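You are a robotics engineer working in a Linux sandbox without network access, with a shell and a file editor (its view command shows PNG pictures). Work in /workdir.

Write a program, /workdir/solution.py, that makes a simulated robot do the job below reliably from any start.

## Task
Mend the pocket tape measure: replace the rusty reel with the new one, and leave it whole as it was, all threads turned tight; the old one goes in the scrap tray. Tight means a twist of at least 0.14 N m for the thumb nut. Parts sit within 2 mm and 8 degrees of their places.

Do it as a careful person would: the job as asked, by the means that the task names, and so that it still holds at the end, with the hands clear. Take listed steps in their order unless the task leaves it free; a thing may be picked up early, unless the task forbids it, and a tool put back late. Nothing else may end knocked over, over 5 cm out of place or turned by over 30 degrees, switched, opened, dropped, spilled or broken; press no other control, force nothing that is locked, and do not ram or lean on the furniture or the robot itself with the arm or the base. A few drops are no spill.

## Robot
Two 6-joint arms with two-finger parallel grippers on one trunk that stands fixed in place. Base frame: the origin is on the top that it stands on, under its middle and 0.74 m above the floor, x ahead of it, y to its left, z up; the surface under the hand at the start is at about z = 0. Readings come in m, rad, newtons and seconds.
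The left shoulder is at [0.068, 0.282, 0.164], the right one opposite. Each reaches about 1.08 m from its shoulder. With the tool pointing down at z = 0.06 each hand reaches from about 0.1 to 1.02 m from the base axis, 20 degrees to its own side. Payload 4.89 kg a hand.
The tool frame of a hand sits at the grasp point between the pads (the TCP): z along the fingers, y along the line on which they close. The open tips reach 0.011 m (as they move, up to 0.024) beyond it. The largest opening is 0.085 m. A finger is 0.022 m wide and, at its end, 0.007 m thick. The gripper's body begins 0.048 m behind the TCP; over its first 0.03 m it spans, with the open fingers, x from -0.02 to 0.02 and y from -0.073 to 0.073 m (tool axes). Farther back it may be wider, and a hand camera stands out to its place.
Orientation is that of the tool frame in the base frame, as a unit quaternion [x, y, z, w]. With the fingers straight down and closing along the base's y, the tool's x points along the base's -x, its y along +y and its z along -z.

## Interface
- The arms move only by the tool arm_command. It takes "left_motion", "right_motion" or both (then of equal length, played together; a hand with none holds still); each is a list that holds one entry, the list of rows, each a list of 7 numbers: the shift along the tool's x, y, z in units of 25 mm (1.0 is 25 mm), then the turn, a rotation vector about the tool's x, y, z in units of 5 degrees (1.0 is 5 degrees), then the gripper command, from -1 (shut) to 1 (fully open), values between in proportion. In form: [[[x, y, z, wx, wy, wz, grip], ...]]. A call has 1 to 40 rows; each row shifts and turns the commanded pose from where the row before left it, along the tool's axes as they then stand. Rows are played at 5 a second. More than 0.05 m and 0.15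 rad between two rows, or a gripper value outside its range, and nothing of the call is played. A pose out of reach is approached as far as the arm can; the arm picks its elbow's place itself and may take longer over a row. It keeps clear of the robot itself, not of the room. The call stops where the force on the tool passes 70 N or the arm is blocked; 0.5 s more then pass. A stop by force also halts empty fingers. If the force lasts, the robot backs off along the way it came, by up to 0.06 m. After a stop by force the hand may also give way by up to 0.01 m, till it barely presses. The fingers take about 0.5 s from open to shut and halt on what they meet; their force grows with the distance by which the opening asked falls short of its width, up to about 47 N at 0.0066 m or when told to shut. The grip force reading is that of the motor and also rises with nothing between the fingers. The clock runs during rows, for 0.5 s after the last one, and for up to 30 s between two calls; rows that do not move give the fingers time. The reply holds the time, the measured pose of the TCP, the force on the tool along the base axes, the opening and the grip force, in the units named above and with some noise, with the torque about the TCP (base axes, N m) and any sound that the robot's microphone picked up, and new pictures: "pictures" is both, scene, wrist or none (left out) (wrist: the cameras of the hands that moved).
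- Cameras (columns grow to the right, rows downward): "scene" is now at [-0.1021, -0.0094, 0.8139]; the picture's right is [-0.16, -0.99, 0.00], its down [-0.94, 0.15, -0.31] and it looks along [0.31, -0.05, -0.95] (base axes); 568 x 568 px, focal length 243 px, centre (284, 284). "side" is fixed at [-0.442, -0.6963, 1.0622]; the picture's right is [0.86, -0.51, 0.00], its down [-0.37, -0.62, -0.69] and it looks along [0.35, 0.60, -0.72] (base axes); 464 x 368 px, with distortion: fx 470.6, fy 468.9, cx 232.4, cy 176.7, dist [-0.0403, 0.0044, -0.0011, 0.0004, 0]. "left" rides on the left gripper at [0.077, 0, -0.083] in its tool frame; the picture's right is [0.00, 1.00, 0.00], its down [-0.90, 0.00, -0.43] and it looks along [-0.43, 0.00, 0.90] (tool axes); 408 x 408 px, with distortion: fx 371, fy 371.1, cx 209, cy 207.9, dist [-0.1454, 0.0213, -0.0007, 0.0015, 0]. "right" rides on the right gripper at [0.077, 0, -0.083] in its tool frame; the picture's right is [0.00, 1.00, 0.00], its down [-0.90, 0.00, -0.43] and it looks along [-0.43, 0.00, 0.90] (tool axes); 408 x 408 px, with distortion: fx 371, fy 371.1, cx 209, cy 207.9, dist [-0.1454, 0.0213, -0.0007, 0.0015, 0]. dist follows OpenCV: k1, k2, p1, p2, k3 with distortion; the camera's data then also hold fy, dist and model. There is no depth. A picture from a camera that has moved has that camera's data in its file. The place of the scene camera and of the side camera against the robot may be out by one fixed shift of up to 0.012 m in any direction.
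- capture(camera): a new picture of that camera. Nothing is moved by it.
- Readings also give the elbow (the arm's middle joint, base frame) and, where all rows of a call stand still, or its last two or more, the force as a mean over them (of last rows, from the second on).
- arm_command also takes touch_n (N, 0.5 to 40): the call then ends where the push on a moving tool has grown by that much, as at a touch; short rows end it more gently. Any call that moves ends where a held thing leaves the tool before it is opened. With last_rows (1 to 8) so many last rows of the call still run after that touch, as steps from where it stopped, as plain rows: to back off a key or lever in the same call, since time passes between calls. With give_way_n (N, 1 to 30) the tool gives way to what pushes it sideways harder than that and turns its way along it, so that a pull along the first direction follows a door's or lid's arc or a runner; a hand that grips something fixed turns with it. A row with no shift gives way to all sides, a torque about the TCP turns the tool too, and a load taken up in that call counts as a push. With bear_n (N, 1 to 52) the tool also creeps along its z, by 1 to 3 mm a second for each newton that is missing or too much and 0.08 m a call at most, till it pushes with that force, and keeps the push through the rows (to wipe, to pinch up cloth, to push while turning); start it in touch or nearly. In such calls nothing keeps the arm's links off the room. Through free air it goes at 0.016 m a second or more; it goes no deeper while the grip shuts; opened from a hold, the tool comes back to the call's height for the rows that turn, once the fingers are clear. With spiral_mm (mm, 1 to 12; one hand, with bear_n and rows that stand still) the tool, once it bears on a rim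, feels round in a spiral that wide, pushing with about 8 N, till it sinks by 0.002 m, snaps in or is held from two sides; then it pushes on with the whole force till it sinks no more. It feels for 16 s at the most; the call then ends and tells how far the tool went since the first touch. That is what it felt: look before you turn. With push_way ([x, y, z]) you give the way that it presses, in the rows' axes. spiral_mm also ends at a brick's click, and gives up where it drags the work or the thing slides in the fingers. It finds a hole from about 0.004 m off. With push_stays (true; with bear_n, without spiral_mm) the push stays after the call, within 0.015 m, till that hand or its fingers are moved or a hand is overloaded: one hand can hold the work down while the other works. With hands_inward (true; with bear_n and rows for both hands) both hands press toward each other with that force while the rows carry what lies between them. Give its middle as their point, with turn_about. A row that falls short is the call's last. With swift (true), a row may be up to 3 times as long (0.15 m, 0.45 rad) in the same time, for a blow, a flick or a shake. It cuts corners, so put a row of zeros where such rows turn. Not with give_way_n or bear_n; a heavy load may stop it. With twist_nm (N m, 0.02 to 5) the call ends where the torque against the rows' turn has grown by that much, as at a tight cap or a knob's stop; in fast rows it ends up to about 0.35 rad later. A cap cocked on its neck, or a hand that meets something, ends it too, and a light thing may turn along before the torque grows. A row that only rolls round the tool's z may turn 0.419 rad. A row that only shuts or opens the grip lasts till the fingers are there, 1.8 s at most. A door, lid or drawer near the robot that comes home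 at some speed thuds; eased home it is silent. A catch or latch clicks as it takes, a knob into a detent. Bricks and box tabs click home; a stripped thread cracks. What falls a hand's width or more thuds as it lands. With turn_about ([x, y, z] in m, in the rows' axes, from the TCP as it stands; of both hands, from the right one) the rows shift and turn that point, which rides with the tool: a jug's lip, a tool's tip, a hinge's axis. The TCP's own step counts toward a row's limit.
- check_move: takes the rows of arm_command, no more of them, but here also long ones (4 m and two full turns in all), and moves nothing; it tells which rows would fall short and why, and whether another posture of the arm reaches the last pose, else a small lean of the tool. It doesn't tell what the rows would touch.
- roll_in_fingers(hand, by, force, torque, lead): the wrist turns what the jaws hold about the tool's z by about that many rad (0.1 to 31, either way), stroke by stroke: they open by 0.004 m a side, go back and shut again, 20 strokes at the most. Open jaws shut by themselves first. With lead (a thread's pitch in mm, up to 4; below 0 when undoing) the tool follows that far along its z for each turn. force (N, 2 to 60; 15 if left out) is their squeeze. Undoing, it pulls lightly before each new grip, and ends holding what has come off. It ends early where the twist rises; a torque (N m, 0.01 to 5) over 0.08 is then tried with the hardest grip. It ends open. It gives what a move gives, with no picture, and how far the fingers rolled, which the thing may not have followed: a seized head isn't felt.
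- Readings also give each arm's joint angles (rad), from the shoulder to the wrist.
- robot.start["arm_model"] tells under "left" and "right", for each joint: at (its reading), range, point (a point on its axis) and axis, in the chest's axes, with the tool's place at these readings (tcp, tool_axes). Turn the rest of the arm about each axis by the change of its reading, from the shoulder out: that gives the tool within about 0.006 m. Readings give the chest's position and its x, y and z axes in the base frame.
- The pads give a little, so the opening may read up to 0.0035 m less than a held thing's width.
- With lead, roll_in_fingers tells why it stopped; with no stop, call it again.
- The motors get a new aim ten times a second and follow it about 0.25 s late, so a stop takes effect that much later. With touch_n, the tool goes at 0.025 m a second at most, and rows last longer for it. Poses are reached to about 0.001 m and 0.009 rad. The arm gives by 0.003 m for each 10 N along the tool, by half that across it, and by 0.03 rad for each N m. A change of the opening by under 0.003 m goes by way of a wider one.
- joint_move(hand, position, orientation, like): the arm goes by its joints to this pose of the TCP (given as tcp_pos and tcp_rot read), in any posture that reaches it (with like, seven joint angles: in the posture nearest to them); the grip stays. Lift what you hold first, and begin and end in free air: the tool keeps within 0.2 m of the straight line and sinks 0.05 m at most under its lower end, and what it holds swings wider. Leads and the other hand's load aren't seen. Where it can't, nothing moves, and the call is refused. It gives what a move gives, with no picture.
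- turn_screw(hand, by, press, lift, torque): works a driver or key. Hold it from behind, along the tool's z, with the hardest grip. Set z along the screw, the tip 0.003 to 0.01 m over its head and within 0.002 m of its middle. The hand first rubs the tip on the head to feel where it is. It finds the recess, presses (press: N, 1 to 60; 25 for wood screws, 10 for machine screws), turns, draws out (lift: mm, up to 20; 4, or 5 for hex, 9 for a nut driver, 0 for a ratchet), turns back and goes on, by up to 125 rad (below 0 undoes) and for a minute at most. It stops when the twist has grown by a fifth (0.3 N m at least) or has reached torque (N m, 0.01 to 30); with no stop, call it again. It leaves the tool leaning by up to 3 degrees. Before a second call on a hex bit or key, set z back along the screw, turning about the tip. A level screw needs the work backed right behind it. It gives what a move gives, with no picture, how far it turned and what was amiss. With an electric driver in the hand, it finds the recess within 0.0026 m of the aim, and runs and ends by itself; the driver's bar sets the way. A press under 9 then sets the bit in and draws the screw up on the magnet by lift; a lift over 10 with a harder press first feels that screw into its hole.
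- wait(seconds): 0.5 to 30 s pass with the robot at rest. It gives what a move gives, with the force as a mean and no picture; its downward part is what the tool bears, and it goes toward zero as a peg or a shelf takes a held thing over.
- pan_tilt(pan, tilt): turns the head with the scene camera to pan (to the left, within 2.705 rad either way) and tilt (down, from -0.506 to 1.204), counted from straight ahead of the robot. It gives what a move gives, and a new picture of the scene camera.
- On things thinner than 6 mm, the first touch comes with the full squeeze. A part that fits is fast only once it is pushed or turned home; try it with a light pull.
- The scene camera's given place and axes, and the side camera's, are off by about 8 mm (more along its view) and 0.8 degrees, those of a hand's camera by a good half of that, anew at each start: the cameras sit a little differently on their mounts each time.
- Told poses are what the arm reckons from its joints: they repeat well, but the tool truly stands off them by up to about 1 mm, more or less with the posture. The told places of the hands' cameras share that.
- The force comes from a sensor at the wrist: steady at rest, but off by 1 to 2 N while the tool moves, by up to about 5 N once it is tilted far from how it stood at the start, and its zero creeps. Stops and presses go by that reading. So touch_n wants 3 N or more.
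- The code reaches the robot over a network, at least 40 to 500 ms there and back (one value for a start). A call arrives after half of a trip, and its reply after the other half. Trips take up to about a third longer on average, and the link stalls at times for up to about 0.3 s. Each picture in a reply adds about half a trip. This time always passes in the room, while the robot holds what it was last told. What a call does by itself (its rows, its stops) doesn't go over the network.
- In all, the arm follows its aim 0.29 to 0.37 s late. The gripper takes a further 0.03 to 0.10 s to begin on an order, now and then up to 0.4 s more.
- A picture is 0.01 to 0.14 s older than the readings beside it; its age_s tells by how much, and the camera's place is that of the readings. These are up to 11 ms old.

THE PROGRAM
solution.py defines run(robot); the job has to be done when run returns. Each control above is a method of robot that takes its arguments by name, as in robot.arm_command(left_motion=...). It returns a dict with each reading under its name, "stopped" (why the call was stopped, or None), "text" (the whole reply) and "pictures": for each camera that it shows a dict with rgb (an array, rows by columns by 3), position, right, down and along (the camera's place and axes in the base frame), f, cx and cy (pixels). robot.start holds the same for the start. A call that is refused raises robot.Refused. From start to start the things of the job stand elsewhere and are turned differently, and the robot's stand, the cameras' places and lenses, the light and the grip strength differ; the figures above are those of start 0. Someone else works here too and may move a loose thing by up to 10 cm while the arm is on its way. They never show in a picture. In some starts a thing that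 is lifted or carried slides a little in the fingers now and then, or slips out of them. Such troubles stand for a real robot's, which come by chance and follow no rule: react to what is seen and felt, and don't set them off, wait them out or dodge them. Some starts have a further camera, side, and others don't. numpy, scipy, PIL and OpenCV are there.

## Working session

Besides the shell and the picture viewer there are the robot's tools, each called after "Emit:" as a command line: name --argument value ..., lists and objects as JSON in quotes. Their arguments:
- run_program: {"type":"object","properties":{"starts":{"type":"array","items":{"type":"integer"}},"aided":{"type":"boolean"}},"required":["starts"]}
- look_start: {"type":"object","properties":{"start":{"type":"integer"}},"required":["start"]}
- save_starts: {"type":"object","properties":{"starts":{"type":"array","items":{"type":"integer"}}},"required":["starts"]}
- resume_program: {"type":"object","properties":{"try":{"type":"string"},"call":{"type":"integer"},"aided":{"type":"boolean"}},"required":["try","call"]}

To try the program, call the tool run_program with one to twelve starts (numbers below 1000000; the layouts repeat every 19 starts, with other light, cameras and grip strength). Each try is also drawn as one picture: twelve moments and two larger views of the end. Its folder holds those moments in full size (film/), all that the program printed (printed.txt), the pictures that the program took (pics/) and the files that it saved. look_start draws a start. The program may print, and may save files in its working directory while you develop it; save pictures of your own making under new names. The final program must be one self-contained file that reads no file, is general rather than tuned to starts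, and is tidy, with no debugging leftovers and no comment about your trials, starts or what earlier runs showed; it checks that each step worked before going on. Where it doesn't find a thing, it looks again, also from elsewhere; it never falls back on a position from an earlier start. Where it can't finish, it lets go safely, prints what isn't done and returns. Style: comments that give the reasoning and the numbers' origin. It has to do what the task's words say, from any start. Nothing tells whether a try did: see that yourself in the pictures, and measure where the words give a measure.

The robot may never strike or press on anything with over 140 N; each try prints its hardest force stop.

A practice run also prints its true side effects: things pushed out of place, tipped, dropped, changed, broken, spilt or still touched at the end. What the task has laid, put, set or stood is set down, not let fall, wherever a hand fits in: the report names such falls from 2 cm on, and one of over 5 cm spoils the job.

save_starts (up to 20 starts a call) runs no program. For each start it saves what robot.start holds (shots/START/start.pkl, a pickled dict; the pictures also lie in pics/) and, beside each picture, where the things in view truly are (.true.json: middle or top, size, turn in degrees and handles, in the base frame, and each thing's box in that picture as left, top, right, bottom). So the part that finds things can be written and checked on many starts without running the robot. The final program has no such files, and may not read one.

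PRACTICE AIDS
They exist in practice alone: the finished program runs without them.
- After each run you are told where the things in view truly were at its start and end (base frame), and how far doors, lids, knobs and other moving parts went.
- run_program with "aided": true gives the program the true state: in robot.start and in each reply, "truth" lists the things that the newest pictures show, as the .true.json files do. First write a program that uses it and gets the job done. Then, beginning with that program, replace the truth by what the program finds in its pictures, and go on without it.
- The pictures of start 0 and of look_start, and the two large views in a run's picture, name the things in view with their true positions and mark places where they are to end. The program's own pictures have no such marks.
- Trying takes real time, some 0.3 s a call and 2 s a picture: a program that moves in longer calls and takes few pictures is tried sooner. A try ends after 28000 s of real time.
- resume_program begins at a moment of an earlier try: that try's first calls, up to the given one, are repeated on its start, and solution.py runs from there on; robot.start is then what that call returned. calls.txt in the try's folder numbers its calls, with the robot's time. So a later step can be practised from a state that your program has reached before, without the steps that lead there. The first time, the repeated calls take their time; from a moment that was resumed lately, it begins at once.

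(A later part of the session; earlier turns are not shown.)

View /tmp/ov0.png

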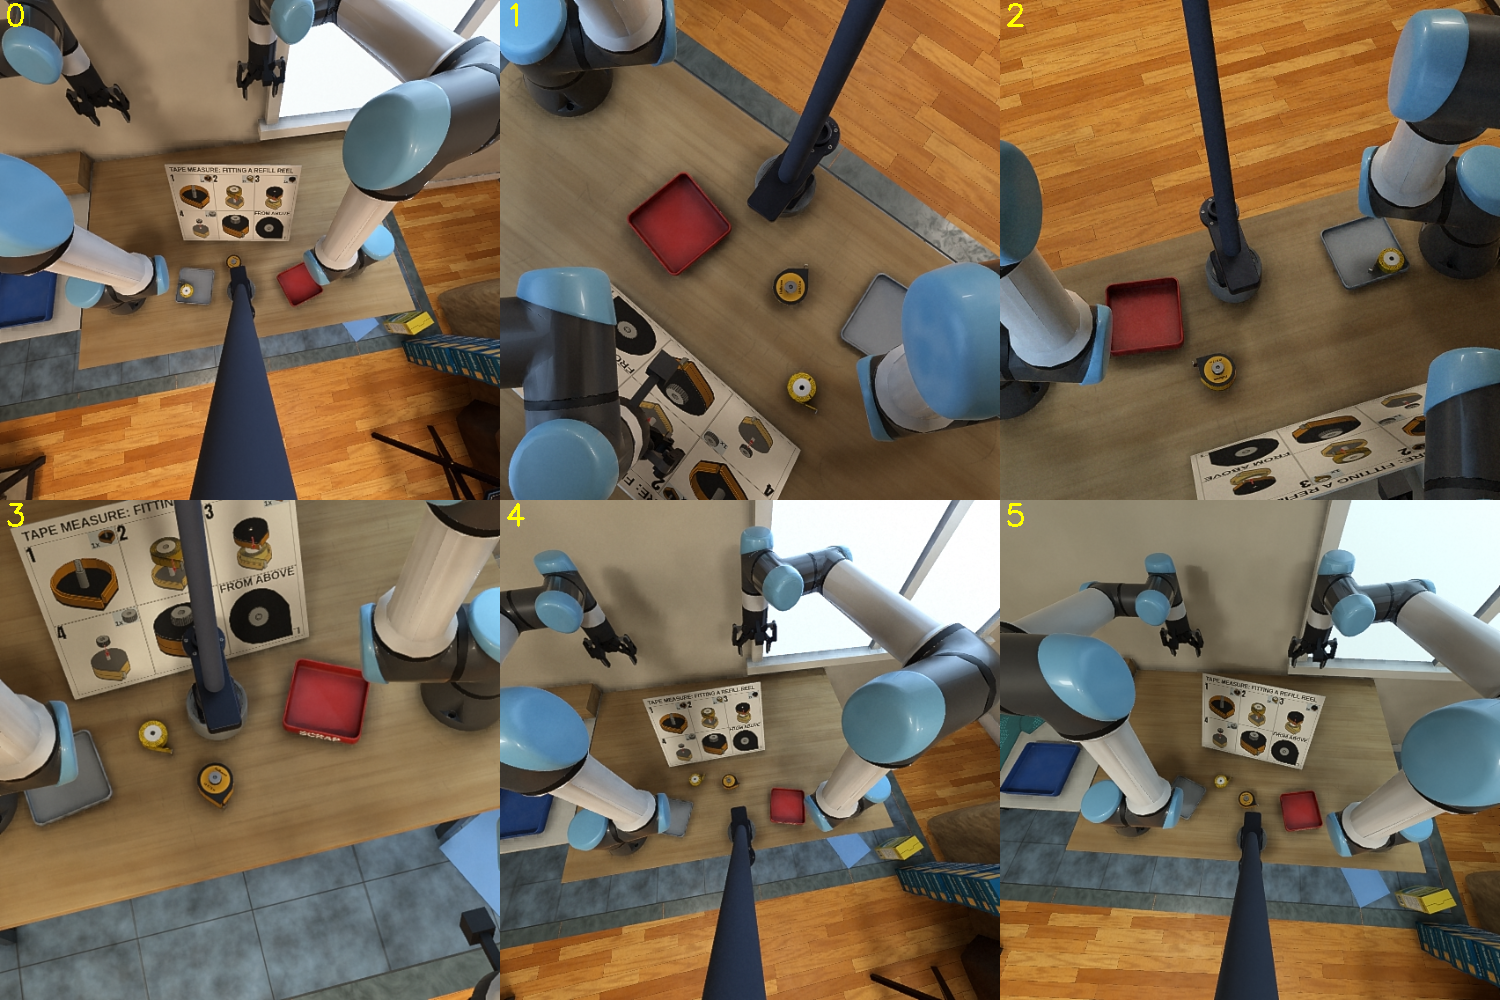

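View /tmp/ov1.png

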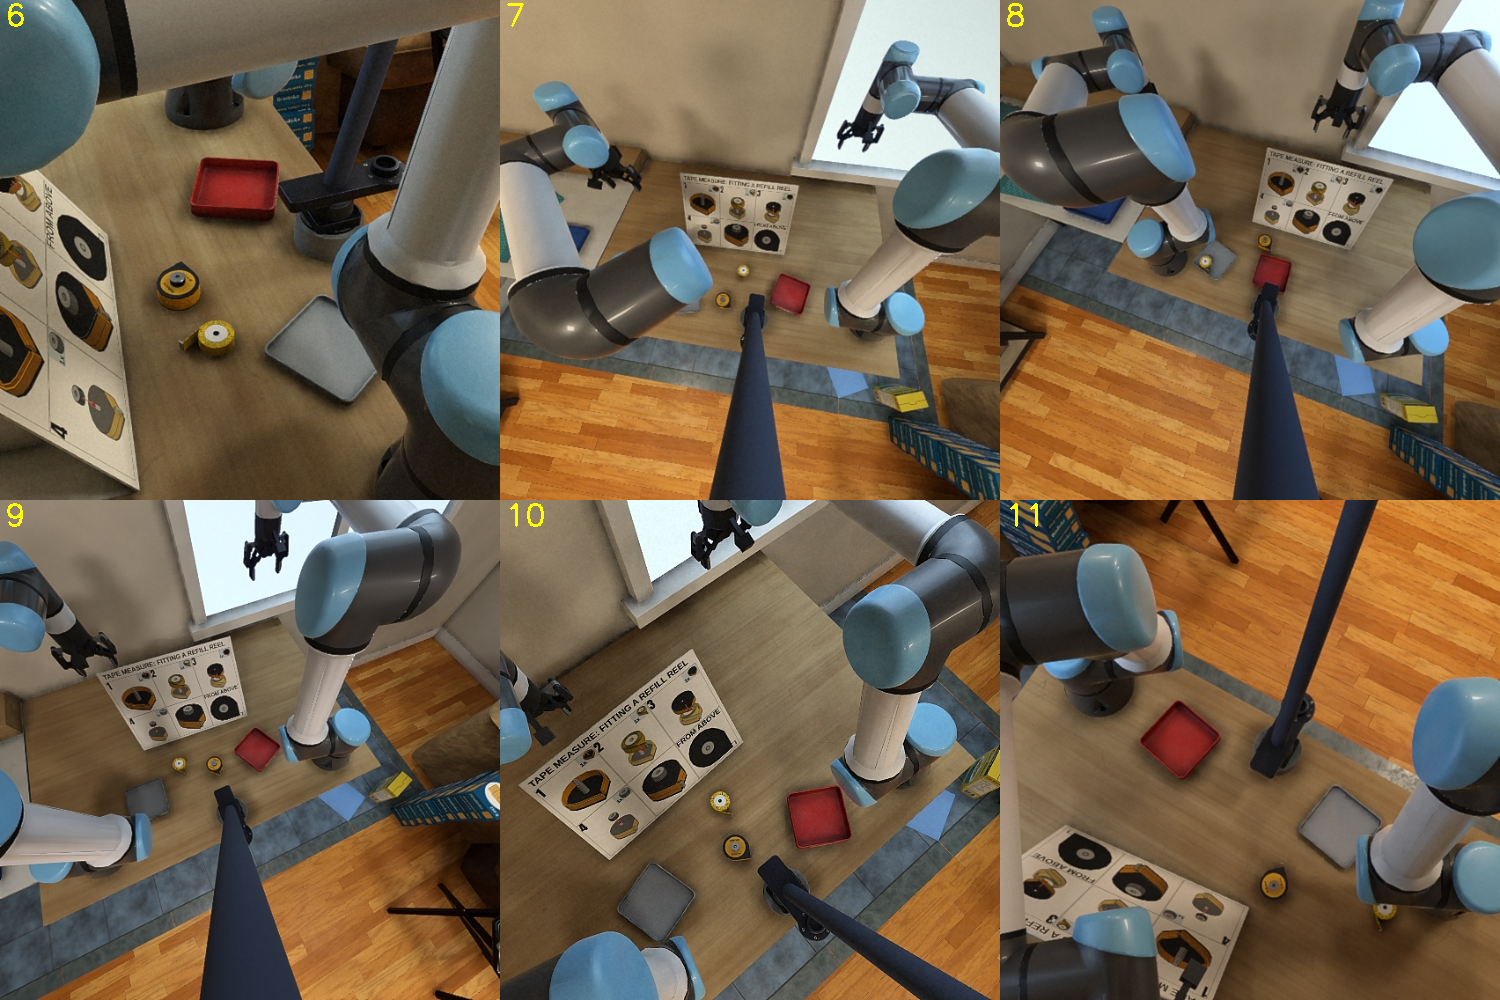

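View /tmp/ov2.png

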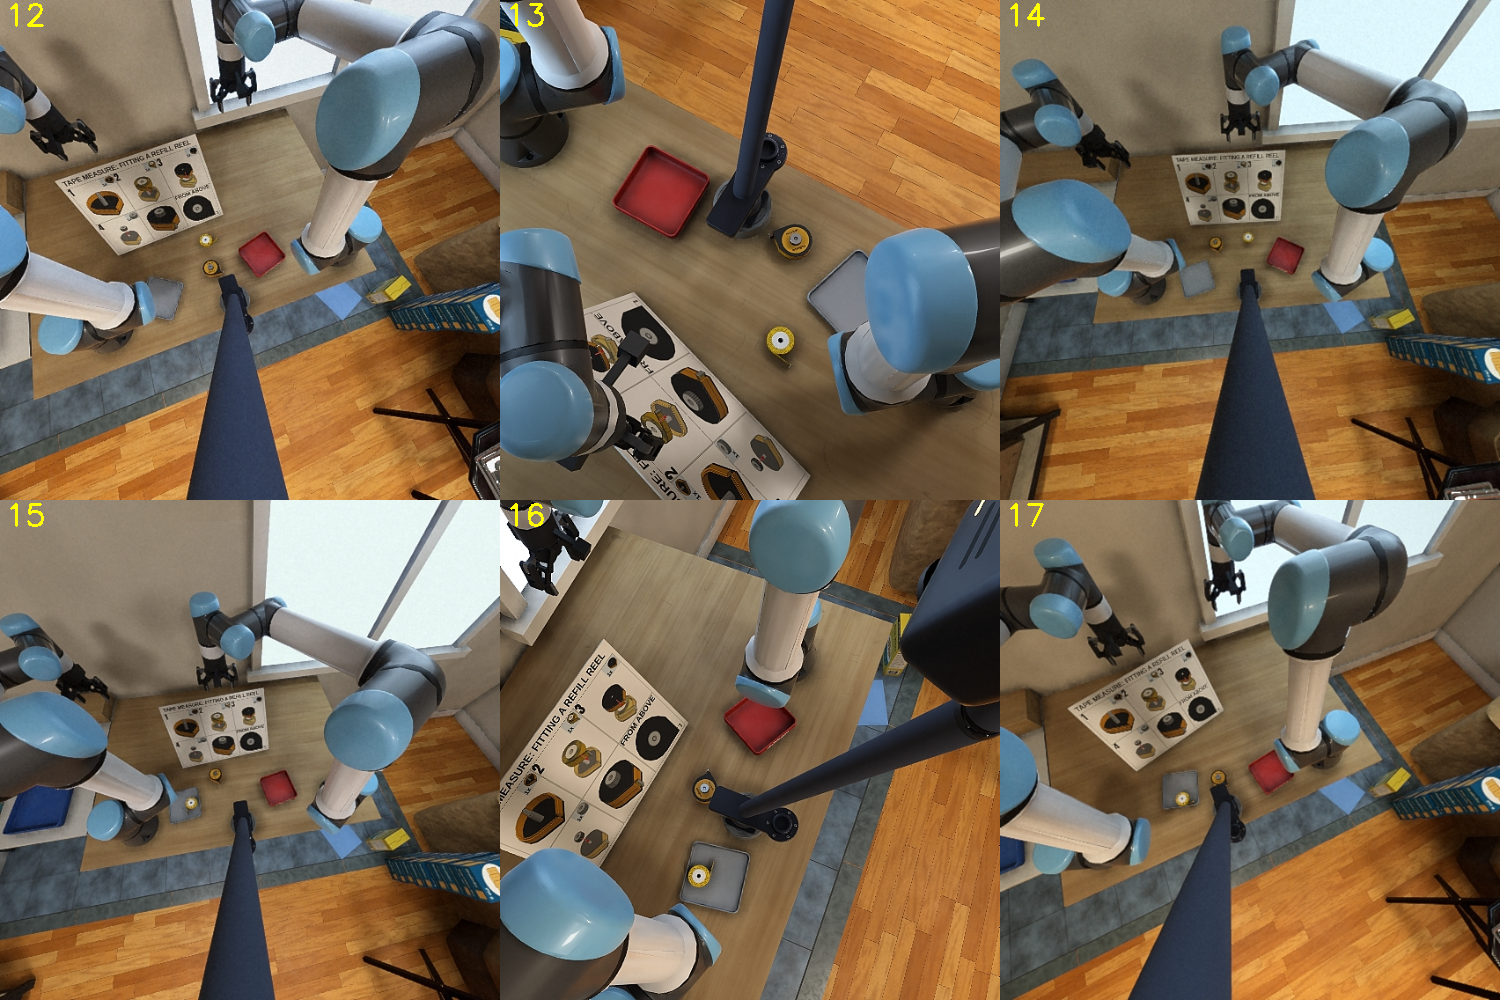

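```bash
cd /workdir; cat > /tmp/z.py <<'E'
import pickle,json,numpy as np,cv2,glob
def im(i): return pickle.load(open(f'shots/{i}/start.pkl','rb'))['pictures']['scene']['rgb']
a=cv2.resize(im(3)[0:240,0:370],None,fx=3.5,fy=3.5,interpolation=cv2.INTER_CUBIC)
cv2.imwrite('/tmp/a.png',a[...,::-1])
out=[]
for i in [1,2,3,6,13,18]:
    for t in json.load(open(f'shots/{i}/pics/000_scene.true.json'))['things']:
        if t['name'] in('tape measure cover','new reel') and 'box' in t:
            b=t['box'];cx,cy=(b[0]+b[2])//2,(b[1]+b[3])//2
            out.append(cv2.resize(im(i)[cy-40:cy+40,cx-40:cx+40],(320,320),interpolation=cv2.INTER_CUBIC))
while len(out)<12: out.append(out[0]*0)
cv2.imwrite('/tmp/b.png',np.vstack([np.hstack(out[k:k+4]) for k in (0,4,8)])[...,::-1])
E
python3 /tmp/z.py; cat shots/3/pics/000_side.true.json
```

```text
{"time_s": 0.0, "things": [{"name": "tape measure case", "centre": [0.125, -0.03, 0.017], "size": [0.06, 0.058, 0.034], "yaw": 42.0, "tilt": 0, "foot_top_z": [0.0, 0.034], "box": [187, 211, 214, 232]}, {"name": "new reel", "centre": [0.024, -0.107, 0.009], "size": [0.061, 0.052, 0.018], "yaw": 67.0, "tilt": 0, "foot_top_z": [0.0, 0.018], "box": [194, 247, 218, 279]}, {"name": "tape measure cover", "centre": [0.125, -0.03, 0.018], "size": [0.06, 0.058, 0.014], "yaw": 42.0, "tilt": 0, "foot_top_z": [0.011, 0.025], "box": [187, 204, 214, 229]}, {"name": "thumb nut", "centre": [0.124, -0.031, 0.031], "size": [0.02, 0.02, 0.011], "yaw": 42.0, "tilt": 0, "foot_top_z": [0.025, 0.036], "box": [196, 207, 206, 218]}, {"name": "scrap tray", "top": [0.028, 0.182, 0.004], "size": [0.12, 0.12], "yaw": 64.0}]}
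```

View /tmp/a.png

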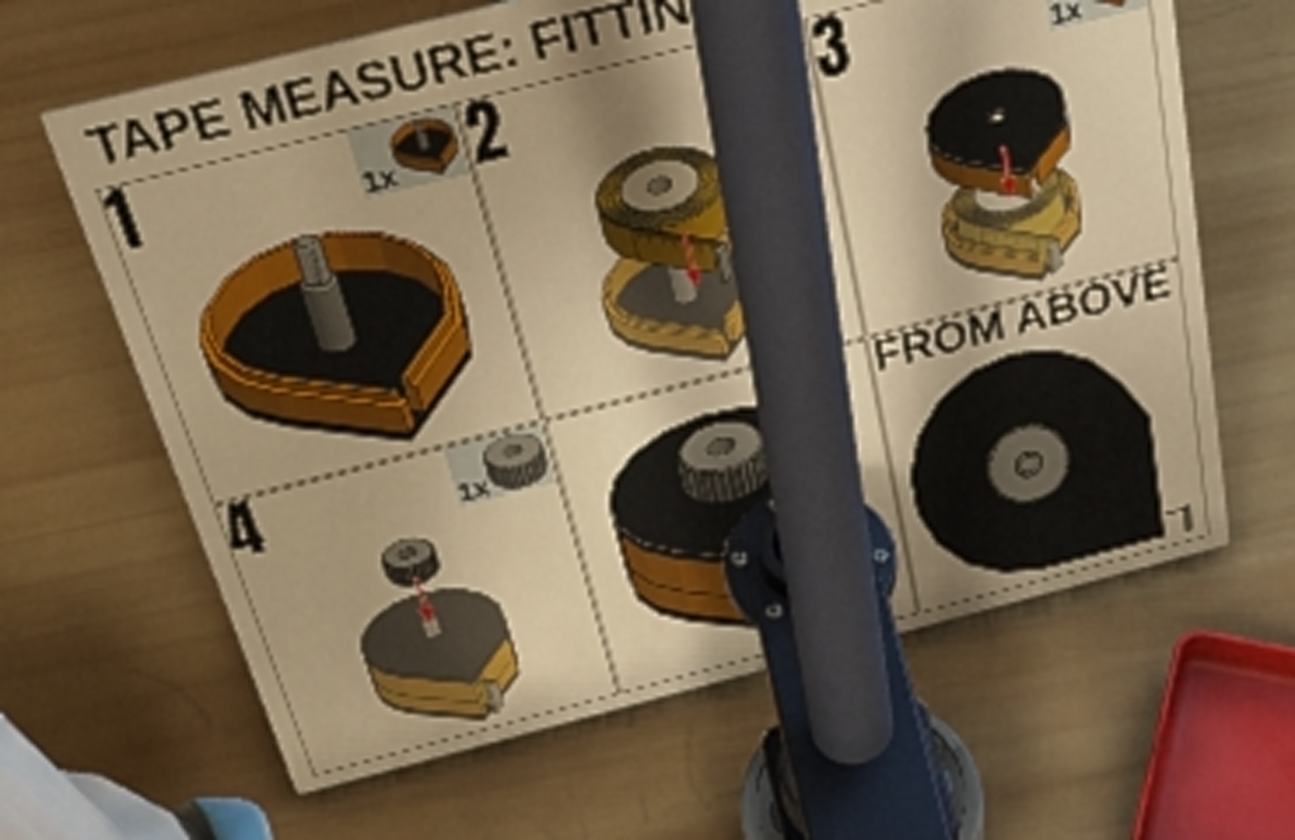

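View /tmp/b.png

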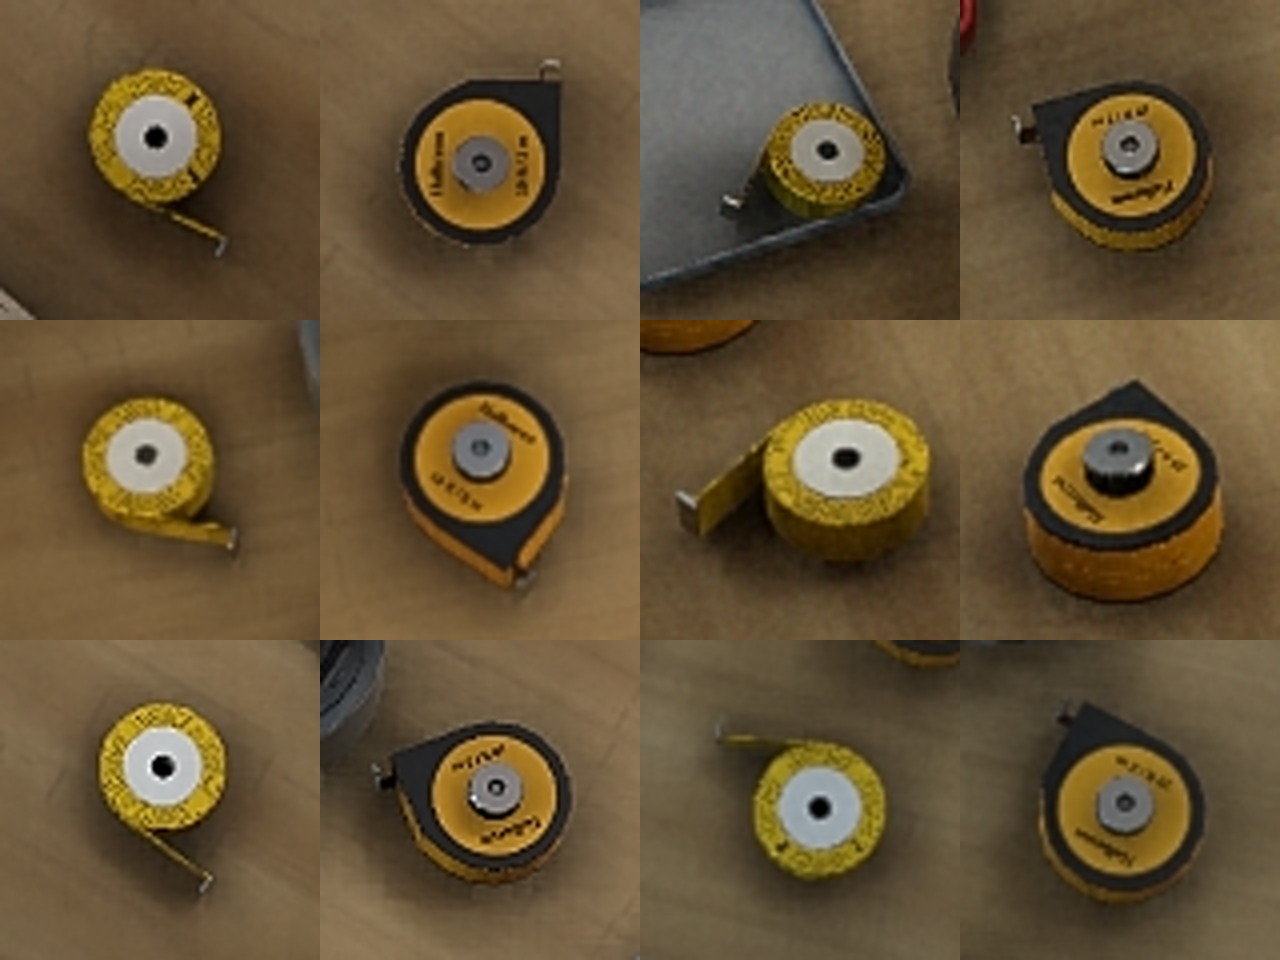

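```bash
mkdir -p /workdir/dev; cd /workdir/dev; cat > lib0.py <<'E'
import numpy as np, cv2, pickle, time
from scipy.spatial.transform import Rotation as Rot
np.set_printoptions(precision=4, suppress=True, linewidth=200)

def down(yaw):
    """tool down, with tool x (camera side) pointing to azimuth yaw"""
    c, s = np.cos(yaw), np.sin(yaw)
    return np.array([[c, s, 0], [s, -c, 0], [0, 0, -1.]])

class Dev:
    def __init__(s, robot):
        s.r = robot; s.st = dict(robot.start); s.grip = {'left': 1., 'right': 1.}; s.log = []
        s.truth = {}
        s.take(robot.start)
    def take(s, rep, tag=None):
        for k, v in rep.items(): s.st[k] = v
        tr = rep.get('truth')
        if tr:
            for t in (tr if isinstance(tr, list) else tr.get('things', [])): s.truth[t['name']] = t
        if tag:
            s.log.append((tag, {k: v for k, v in rep.items()}))
        return rep
    def save(s): pickle.dump(s.log, open('log.pkl', 'wb'))
    def pose(s, h):
        return np.array(s.st[h + '_tcp_pos'], float), Rot.from_quat(s.st[h + '_tcp_rot']).as_matrix()
    def show(s, h, tag=''):
        p, R = s.pose(h)
        print(f"[{s.st['clock']:.1f}] {tag} {h} p={p} yaw={np.degrees(np.arctan2(R[1,0],R[0,0])):.1f} z={R[:,2]} F={s.st[h+'_wrist_force']} M={s.st[h+'_moment']} w={s.st[h+'_width']} g={s.st[h+'_grasp_force']} stop={s.st.get('stopped')}")
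    def rows(s, h, p1, R1, step=0.04, ang=0.14, frm=None):
        p0, R0 = frm or s.pose(h)
        w = Rot.from_matrix(R0.T @ R1).as_rotvec()
        n = int(max(1, np.ceil(np.linalg.norm(p1 - p0) / step), np.ceil(np.linalg.norm(w) / ang)))
        out = []; R = R0
        for i in range(n):
            out.append(list(R.T @ (p1 - p0) / n / 0.025) + list(np.degrees(w / n) / 5) + [s.grip[h]])
            R = R @ Rot.from_rotvec(w / n).as_matrix()
        return [[float(x) for x in r] for r in out]
    def cmd(s, h, rows, tag='', **kw):
        for i in range(0, len(rows), 40):
            rep = s.take(s.r.arm_command(**{h + '_motion': [rows[i:i + 40]]}, **kw))
            if rep['stopped']: break
        s.show(h, tag)
        return rep
    def go(s, h, p, R=None, step=0.04, ang=0.14, tag='go', still=1, **kw):
        if R is None: R = s.pose(h)[1]
        rows = s.rows(h, np.array(p, float), R, step, ang) + [[0] * 6 + [s.grip[h]]] * still
        return s.cmd(h, rows, tag, **kw)
    def fingers(s, h, g, n=2):
        s.grip[h] = g
        return s.cmd(h, [[0] * 6 + [g]] * n, 'fingers')
    def cap(s, cam, tag='cap'):
        rep = s.r.capture(camera=cam)
        s.take(rep)
        s.log.append((tag, dict(s.st, pictures=rep['pictures'])))
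        return rep['pictures'][cam]
E
cat > e1.py <<'E'
def run(robot):
    d = Dev(robot)
    print(robot.start.get('truth'))
    n = np.array(d.truth['thumb nut']['centre'])
    h = 'right'
    p, R = d.pose(h)
    d.go(h, [p[0], p[1], 0.36])
    d.go(h, [n[0], n[1], 0.36], down(np.radians(-90)))
    rep = d.go(h, [n[0], n[1], 0.2]); print(rep['text'])
    d.cap(h); print(d.st['text']); print(d.st.keys())
    d.go(h, [n[0], n[1], 0.1]); d.cap(h)
    d.go(h, [n[0], n[1], 0.06]); d.cap(h)
    d.go(h, [n[0], n[1], 0.06], down(np.radians(-170))); d.cap(h)
    d.go(h, [n[0], n[1], 0.06], down(np.radians(-90)))
    d.go(h, [n[0], n[1], 0.06], down(np.radians(-10))); d.cap(h)
    d.cap('scene'); d.cap('side')
    rep = robot.check_move(right_motion=[d.rows(h, np.array([0.03, 0.0, 0.06]), down(np.radians(-10)), step=0.01)]); print(rep)
    d.grip[h] = 0
    d.go(h, [n[0], n[1], 0.039], step=0.01)
    d.fingers(h, -1); d.cap(h)
    rep = d.take(robot.roll_in_fingers(hand=h, by=-3, force=40, lead=-1)); print(rep['text'])
    d.cap(h)
    d.save()
E
cat lib0.py e1.py > ../solution.py
```

```text
(no output)
```

Emit:
run_program --starts '[4]' --aided true

```text
start 4: the program ran to its end; ended at 61 s after 21 calls; force stops 0; side effects: none; picture: runs/003_start4/film.png
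truly, at the start (base frame, m): tape measure case middle [0.199, 0.024, 0.017], turned -74.0 degrees; new reel middle [0.234, 0.156, 0.009], turned -34.0 degrees; tape measure cover middle [0.199, 0.024, 0.018], turned -74.0 degrees; thumb nut middle [0.198, 0.026, 0.031], turned -74.0 degrees; scrap tray top [0.068, -0.188, 0.004], turned -103.0 degrees; pocket tape measure leaflet middle [0.411, 0.066, 0.133], turned -87.0 degrees
truly, at the end (base frame, m): tape measure case middle [0.199, 0.026, 0.017], turned 95.0 degrees; new reel middle [0.234, 0.156, 0.009], turned -34.0 degrees; tape measure cover middle [0.199, 0.026, 0.018], turned 95.0 degrees; thumb nut middle [0.199, 0.025, 0.031], turned 94.0 degrees; rusty reel middle [0.201, 0.033, 0.012], turned 95.0 degrees; scrap tray top [0.068, -0.188, 0.004], turned -103.0 degrees; pocket tape measure leaflet middle [0.411, 0.066, 0.133], turned -87.0 degrees; scrap tray middle [0.068, -0.188, 0.013], turned -103.0 degrees; refill tray middle [0.096, 0.255, 0.006], turned -109.0 degrees
pe measure case', 'centre': [0.199, 0.024, 0.017], 'size': [0.06, 0.058, 0.034], 'yaw': -74.0, 'tilt': 0, 'foot_top_z': [0.0, 0.034]}, {'name': 'new reel', 'centre': [0.234, 0.156, 0.009], 'size': [0.061, 0.052, 0.018], 'yaw': -34.0, 'tilt': 0, 'foot_top_z': [0.0, 0.018]}, {'name': 'tape measure cover', 'centre': [0.199, 0.024, 0.018], 'size': [0.06, 0.058, 0.014], 'yaw': -74.0, 'tilt': 0, 'foot_top_z': [0.011, 0.025]}, {'name': 'thumb nut', 'centre': [0.198, 0.026, 0.031], 'size': [0.02, 0.02, 0.011], 'yaw': -74.0, 'tilt': 0, 'foot_top_z': [0.025, 0.036]}, {'name': 'rusty reel', 'centre': [0.197, 0.017, 0.012], 'size': [0.061, 0.052, 0.018], 'yaw': -74.0, 'tilt': 0, 'foot_top_z': [0.003, 0.021]}, {'name': 'scrap tray',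 'top': [0.068, -0.188, 0.004], 'size': [0.12, 0.12], 'yaw': -103.0}, {'name': 'pocket tape measure leaflet', 'centre': [0.411, 0.066, 0.133], 'size': [0.42, 0.193, 0.265], 'yaw': -87.0, 'tilt': 0, 'foot_top_z': [0.0, 0.265]}, {'name': 'scrap tray', 'centre': [0.068, -0.188, 0.013], 'size': [0.13, 0.13, 0.026], 'yaw': -103.0, 'tilt': 0, 'foot_top_z': [0.0, 0.026]}, {'name': 'refill tray', 'centre': [0.096, 0.255, 0.006], 'size': [0.13, 0.13, 0.012], 'yaw': -109.0, 'tilt': 0, 'foot_top_z': [0.0, 0.012]}], 'pictures': {}}
[26.0] go right p=[0.1989 0.0273 0.0473] yaw=-10.1 z=[ 0.0015 -0.0062 -1.    ] F=[-0.7, 0.7, 10.5] M=[0.12, 0.02, -0.02] w=0.0429 g=1.1 stop=stopped in row 4 (right hand): the held thing left the tool; the commanded pose is now the measured one
[28.2] fingers right p=[0.199  0.027  0.0496] yaw=-10.0 z=[ 0.0036 -0.0043 -1.    ] F=[0.1, -2.0, 16.0] M=[0.0, 0.06, 0.0] w=0.0187 g=53.7 stop=None
clock: 60.3
left_tcp_pos: [0.601, 0.3471, 0.3077]
left_tcp_rot: [0.0, 1.0, 0.0, 0.0]
left_wrist_force: [-0.1, -0.1, 0.1]
left_mean force: [-0.24, -0.23, -0.02]
left_moment: [0.0, -0.03, -0.01]
left_width: 0.0853
left_grasp_force: 0.1
left_joint angles: [-0.113, 0.091, 0.0, 1.576, 1.667, 1.571, -0.113]
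left_elbow: [0.099, 0.417, 0.5869]
right_tcp_pos: [0.1982, 0.0255, 0.0503]
right_tcp_rot: [0.988, -0.156, 0.003, 0.006]
right_wrist_force: [-0.1, -0.3, 0.0]
right_mean force: [0.08, -0.22, -0.13]
right_moment: [0.04, -0.01, 0.0]
right_width: 0.0283
right_grasp_force: 0.1
right_joint angles: [0.984, 0.197, 0.0, 2.197, 2.386, 1.581, -1.843]
right_elbow: [0.1001, -0.347, 0.5811]
chest position: [-0.0, 0.0001, 0.1639]
chest axes: [[1.0, 0.0, 0.0], [0.0, 1.0, 0.0], [0.0, 0.0, 1.0]]
head pan, tilt: [-0.136, 1.098]
fingers rolled: -3.002
strokes: 3
```

```bash
cd /workdir/runs/003_start4; ls . pics film; cat calls.txt; cut -c1-600 printed.txt | grep -v '^left_\|^right_\|^chest\|^head'
```

```text
.:
calls.txt
film
film.png
log.pkl
pics
printed.txt
solution.py

film:
00_0s.png
01_7s.png
02_7s.png
03_15s.png
04_22s.png
05_22s.png
06_23s.png
07_23s.png
08_28s.png
09_60s.png
10_60s.png
11_61s.png

pics:
000_left.json
000_left.png
000_right.json
000_right.png
000_scene.json
000_scene.png
000_side.json
000_side.png
005_right.json
005_right.png
007_right.json
007_right.png
009_right.json
009_right.png
012_right.json
012_right.png
016_right.json
016_right.png
017_scene.json
017_scene.png
018_side.json
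018_side.png
023_right.json
023_right.png
026_right.json
026_right.png
1 1.3 s arm_command
2 4.9 s arm_command
3 6.9 s arm_command
4 7.3 s capture
5 9.2 s arm_command
6 9.6 s capture
7 11.2 s arm_command
8 11.5 s capture
9 14.9 s arm_command
10 15.2 s capture
11 18.5 s arm_command
12 21.7 s arm_command
13 22.1 s capture
14 22.5 s capture
15 23.0 s capture
16 23.5 s check_move
17 26.0 s arm_command
18 28.2 s arm_command
19 28.5 s capture
20 60.3 s roll_in_fingers
21 60.7 s capture
[{'name': 'tape measure case', 'centre': [0.199, 0.024, 0.017], 'size': [0.06, 0.058, 0.034], 'yaw': -74.0, 'tilt': 0, 'foot_top_z': [0.0, 0.034]}, {'name': 'new reel', 'centre': [0.234, 0.156, 0.009], 'size': [0.061, 0.052, 0.018], 'yaw': -34.0, 'tilt': 0, 'foot_top_z': [0.0, 0.018]}, {'name': 'tape measure cover', 'centre': [0.199, 0.024, 0.018], 'size': [0.06, 0.058, 0.014], 'yaw': -74.0, 'tilt': 0, 'foot_top_z': [0.011, 0.025]}, {'name': 'thumb nut', 'centre': [0.198, 0.026, 0.031], 'size': [0.02, 0.02, 0.011], 'yaw': -74.0, 'tilt': 0, 'foot_top_z': [0.025, 0.036]}, {'name': 'scrap tray', 
[1.3] go right p=[ 0.5456 -0.1276  0.3598] yaw=-179.9 z=[ 0.    -0.002 -1.   ] F=[-0.3, -0.2, 0.1] M=[0.04, -0.03, 0.0] w=0.0853 g=0.0 stop=None
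[4.9] go right p=[0.1978 0.0263 0.3594] yaw=-90.0 z=[ 0.0014  0.0042 -1.    ] F=[0.1, -0.1, -0.1] M=[0.01, 0.01, -0.01] w=0.0853 g=0.0 stop=None
[6.9] go right p=[0.1984 0.0256 0.2008] yaw=-90.0 z=[ 0.0014  0.0014 -1.    ] F=[0.0, -0.2, 0.5] M=[0.02, 0.01, 0.01] w=0.0853 g=0.1 stop=None
clock: 6.9
right joints allow a turn about the tool's z of: [3.491, -2.443]
taken
dict_keys(['stopped', 'text', 'clock', 'left_tcp_pos', 'left_tcp_rot', 'left_wrist_force', 'left_moment', 'left_width', 'left_grasp_force', 'left_joint angles', 'left_elbow', 'right_tcp_pos', 'right_tcp_rot', 'right_wrist_force', 'right_moment', 'right_width', 'right_grasp_force', 'right_joint angles', 'right_elbow', 'chest position', 'chest axes', 'head pan, tilt', 'truth', 'pictures', 'arm_model', "right joints allow a turn about the tool's z of", 'taken'])
[9.2] go right p=[0.197  0.0265 0.0994] yaw=-90.0 z=[ 0.0014  0.0014 -1.    ] F=[0.0, -0.4, 0.3] M=[0.05, 0.01, 0.01] w=0.0853 g=0.1 stop=None
[11.2] go right p=[0.1979 0.0259 0.0603] yaw=-90.0 z=[ 0.0014  0.0042 -1.    ] F=[-0.1, -0.2, 0.4] M=[0.03, 0.0, 0.01] w=0.0853 g=0.1 stop=None
[14.9] go right p=[0.1977 0.0258 0.0601] yaw=-170.1 z=[-0.0016 -0.0042 -1.    ] F=[-0.1, 0.1, 0.2] M=[-0.02, 0.0, 0.01] w=0.0853 g=0.0 stop=None
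[18.5] go right p=[0.1983 0.0259 0.0605] yaw=-89.8 z=[-0.      0.0028 -1.    ] F=[0.3, -0.4, 0.0] M=[0.06, 0.05, 0.0] w=0.0853 g=0.1 stop=None
[21.7] go right p=[0.1982 0.0257 0.0595] yaw=-10.0 z=[-0.0042 -0.0016 -1.    ] F=[-0.1, -0.2, 0.2] M=[0.03, -0.02, 0.01] w=0.0853 g=0.0 stop=None
{'stopped': None, 'text': "right hand would fall short: row 15, 16, 17, 18 (row 15: the arm would meet the robot's body; short by 0.007 m and 0.0 rad; no clear posture reaches the last pose from here)", 'right hand would fall short': "row 15, 16, 17, 18 (row 15: the arm would meet the robot's body; short by 0.007 m and 0.0 rad; no clear posture reaches the last pose from here)", 'truth': [{'name': 'tape measure case', 'centre': [0.199, 0.024, 0.017], 'size': [0.06, 0.058, 0.034], 'yaw': -74.0, 'tilt': 0, 'foot_top_z': [0.0, 0.034]}, {'name': 'new reel', 'centre': [0.234, 0.156, 0.009], 'size':
[26.0] go right p=[0.1989 0.0273 0.0473] yaw=-10.1 z=[ 0.0015 -0.0062 -1.    ] F=[-0.7, 0.7, 10.5] M=[0.12, 0.02, -0.02] w=0.0429 g=1.1 stop=stopped in row 4 (right hand): the held thing left the tool; the commanded pose is now the measured one
[28.2] fingers right p=[0.199  0.027  0.0496] yaw=-10.0 z=[ 0.0036 -0.0043 -1.    ] F=[0.1, -2.0, 16.0] M=[0.0, 0.06, 0.0] w=0.0187 g=53.7 stop=None
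clock: 60.3
fingers rolled: -3.002
strokes: 3
```

View /workdir/runs/003_start4/film.png

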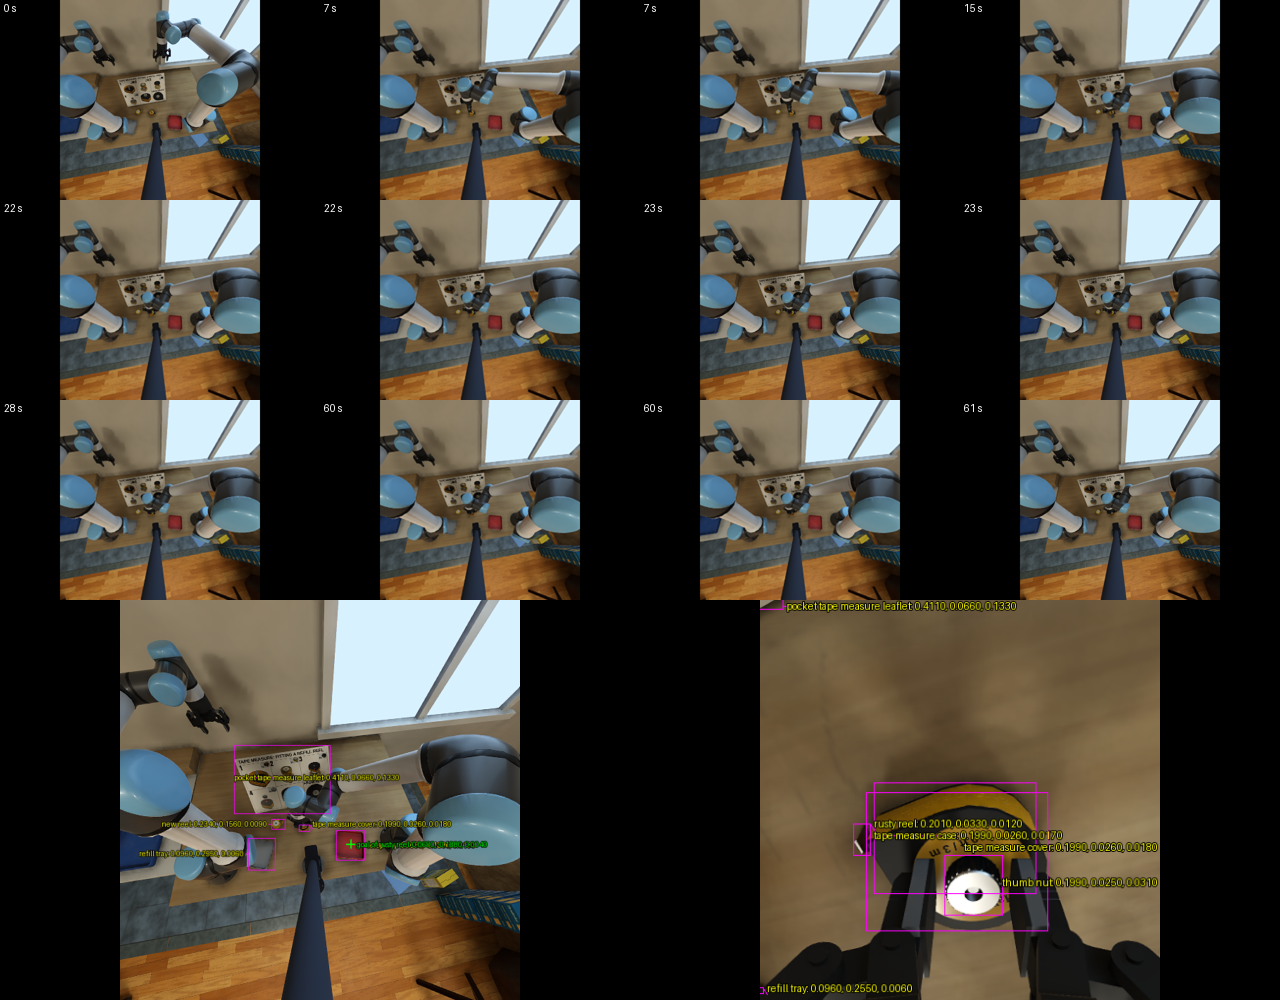

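```bash
cd /workdir/dev; cat > mont.py <<'E'
import sys,cv2,numpy as np,glob,os
def montage(files,out='/tmp/m.png',cols=3,size=500):
    ims=[]
    for f in files:
        im=cv2.imread(f) if isinstance(f,str) else f
        s=size/max(im.shape[:2]); im=cv2.resize(im,None,fx=s,fy=s,interpolation=cv2.INTER_CUBIC)
        c=np.zeros((size,size,3),np.uint8); c[:im.shape[0],:im.shape[1]]=im[:size,:size]
        if isinstance(f,str): cv2.putText(c,os.path.basename(f),(3,14),0,.5,(0,255,255),1)
        ims.append(c)
    while len(ims)%cols: ims.append(ims[0]*0)
    cv2.imwrite(out,np.vstack([np.hstack(ims[i:i+cols]) for i in range(0,len(ims),cols)]))
if __name__=='__main__':
    montage(sys.argv[3:],cols=int(sys.argv[1]),size=int(sys.argv[2]))
E
P=../runs/003_start4/pics; python3 mont.py 3 500 $P/005_right.png $P/007_right.png $P/009_right.png $P/012_right.png $P/016_right.png $P/023_right.png
```

```text
(no output)
```

View /tmp/m.png

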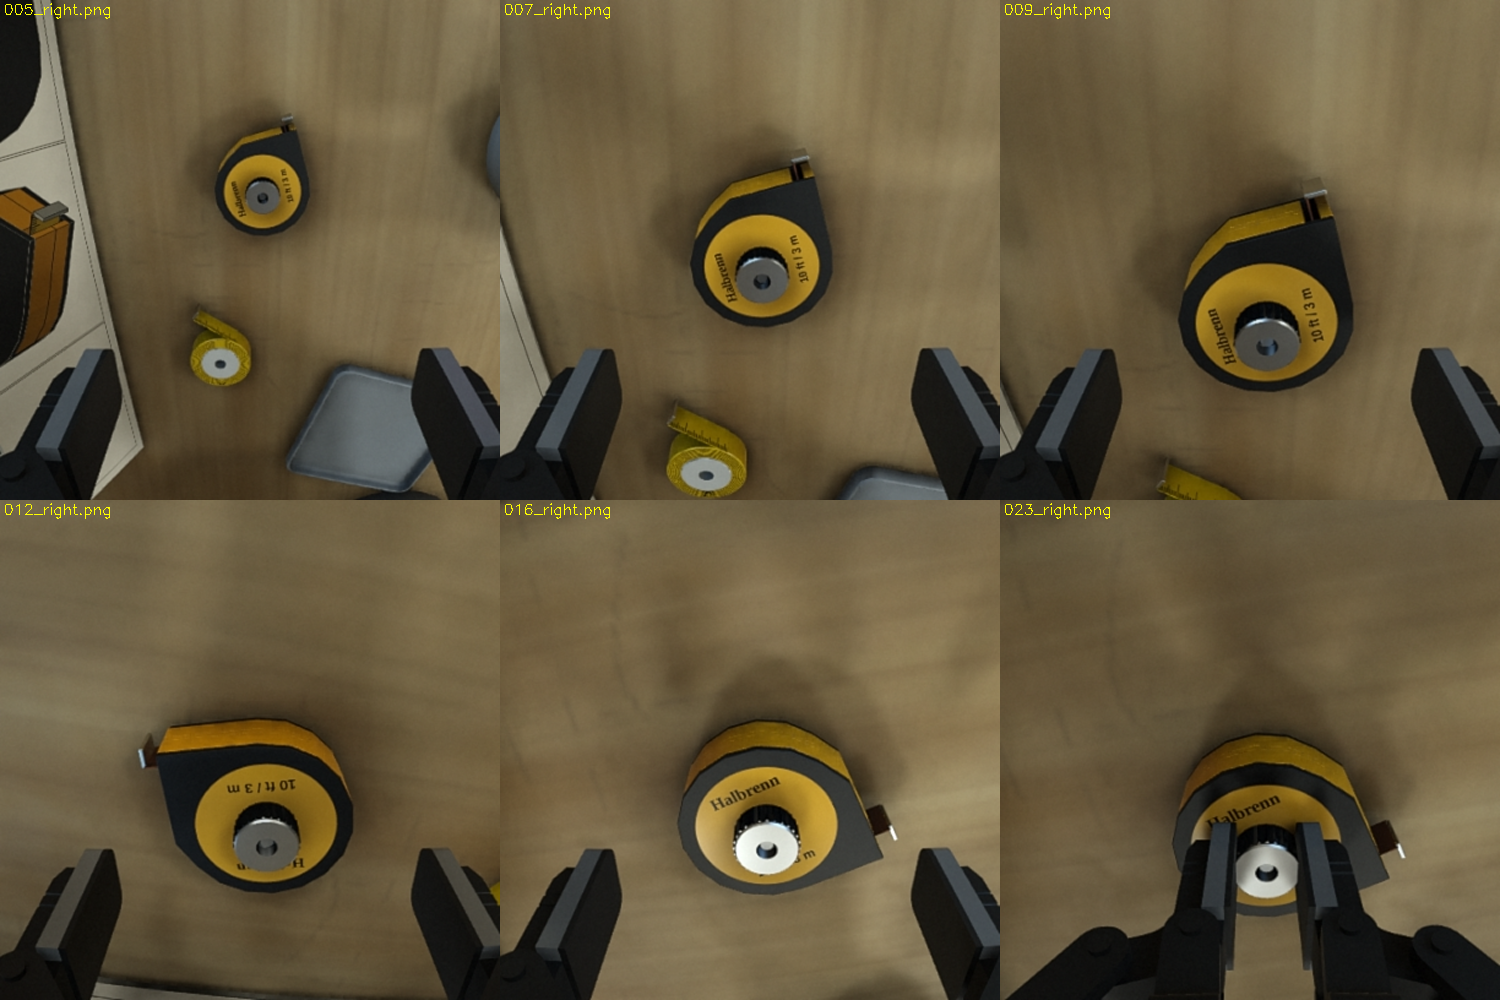

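```bash
cd /workdir/dev; cat > e2.py <<'E'
def run(robot):
    d = Dev(robot)
    n = np.array(d.truth['thumb nut']['centre']) + [0.0004, -0.0004, 0]
    h = 'right'
    p, R = d.pose(h)
    d.go(h, [p[0], p[1], 0.36])
    d.go(h, [n[0], n[1], 0.36], down(np.radians(-170)))
    d.grip[h] = -0.2
    d.go(h, [n[0], n[1], 0.08])
    d.go(h, [n[0], n[1], 0.0525], down(np.radians(-170)), step=0.01)
    d.fingers(h, -1)
    def tr():
        print('    ', [(k[-5:], d.truth[k]['centre'], d.truth[k]['yaw']) for k in ('tape measure case', 'tape measure cover', 'thumb nut')])
    d.cmd(h, [[0]*6+[-1]]*5, 'bear', bear_n=30); print(d.st['text'])
    for i in range(8):
        d.cmd(h, [[0]*5+[-0.6,-1]]*2, 'turn', bear_n=30)
    d.cap(h); tr()
    for i in range(3):
        d.cmd(h, [[0]*5+[-1.5,-1]]*4, 'turn', bear_n=30)
    d.cap(h); tr()
    d.cmd(h, [[0]*6+[-1]]*5, 'bear', bear_n=2)
    p, R = d.pose(h)
    d.go(h, [p[0], p[1], p[2] + 0.002])
    d.fingers(h, -0.3)
    d.cap(h); tr()
    rep = d.take(robot.roll_in_fingers(hand=h, by=-3, force=15, lead=-1)); print(rep['text'][-300:]); d.show(h)
    d.cap(h); tr()
    d.save()
E
cat lib0.py e2.py > ../solution.py
```

```text
(no output)
```

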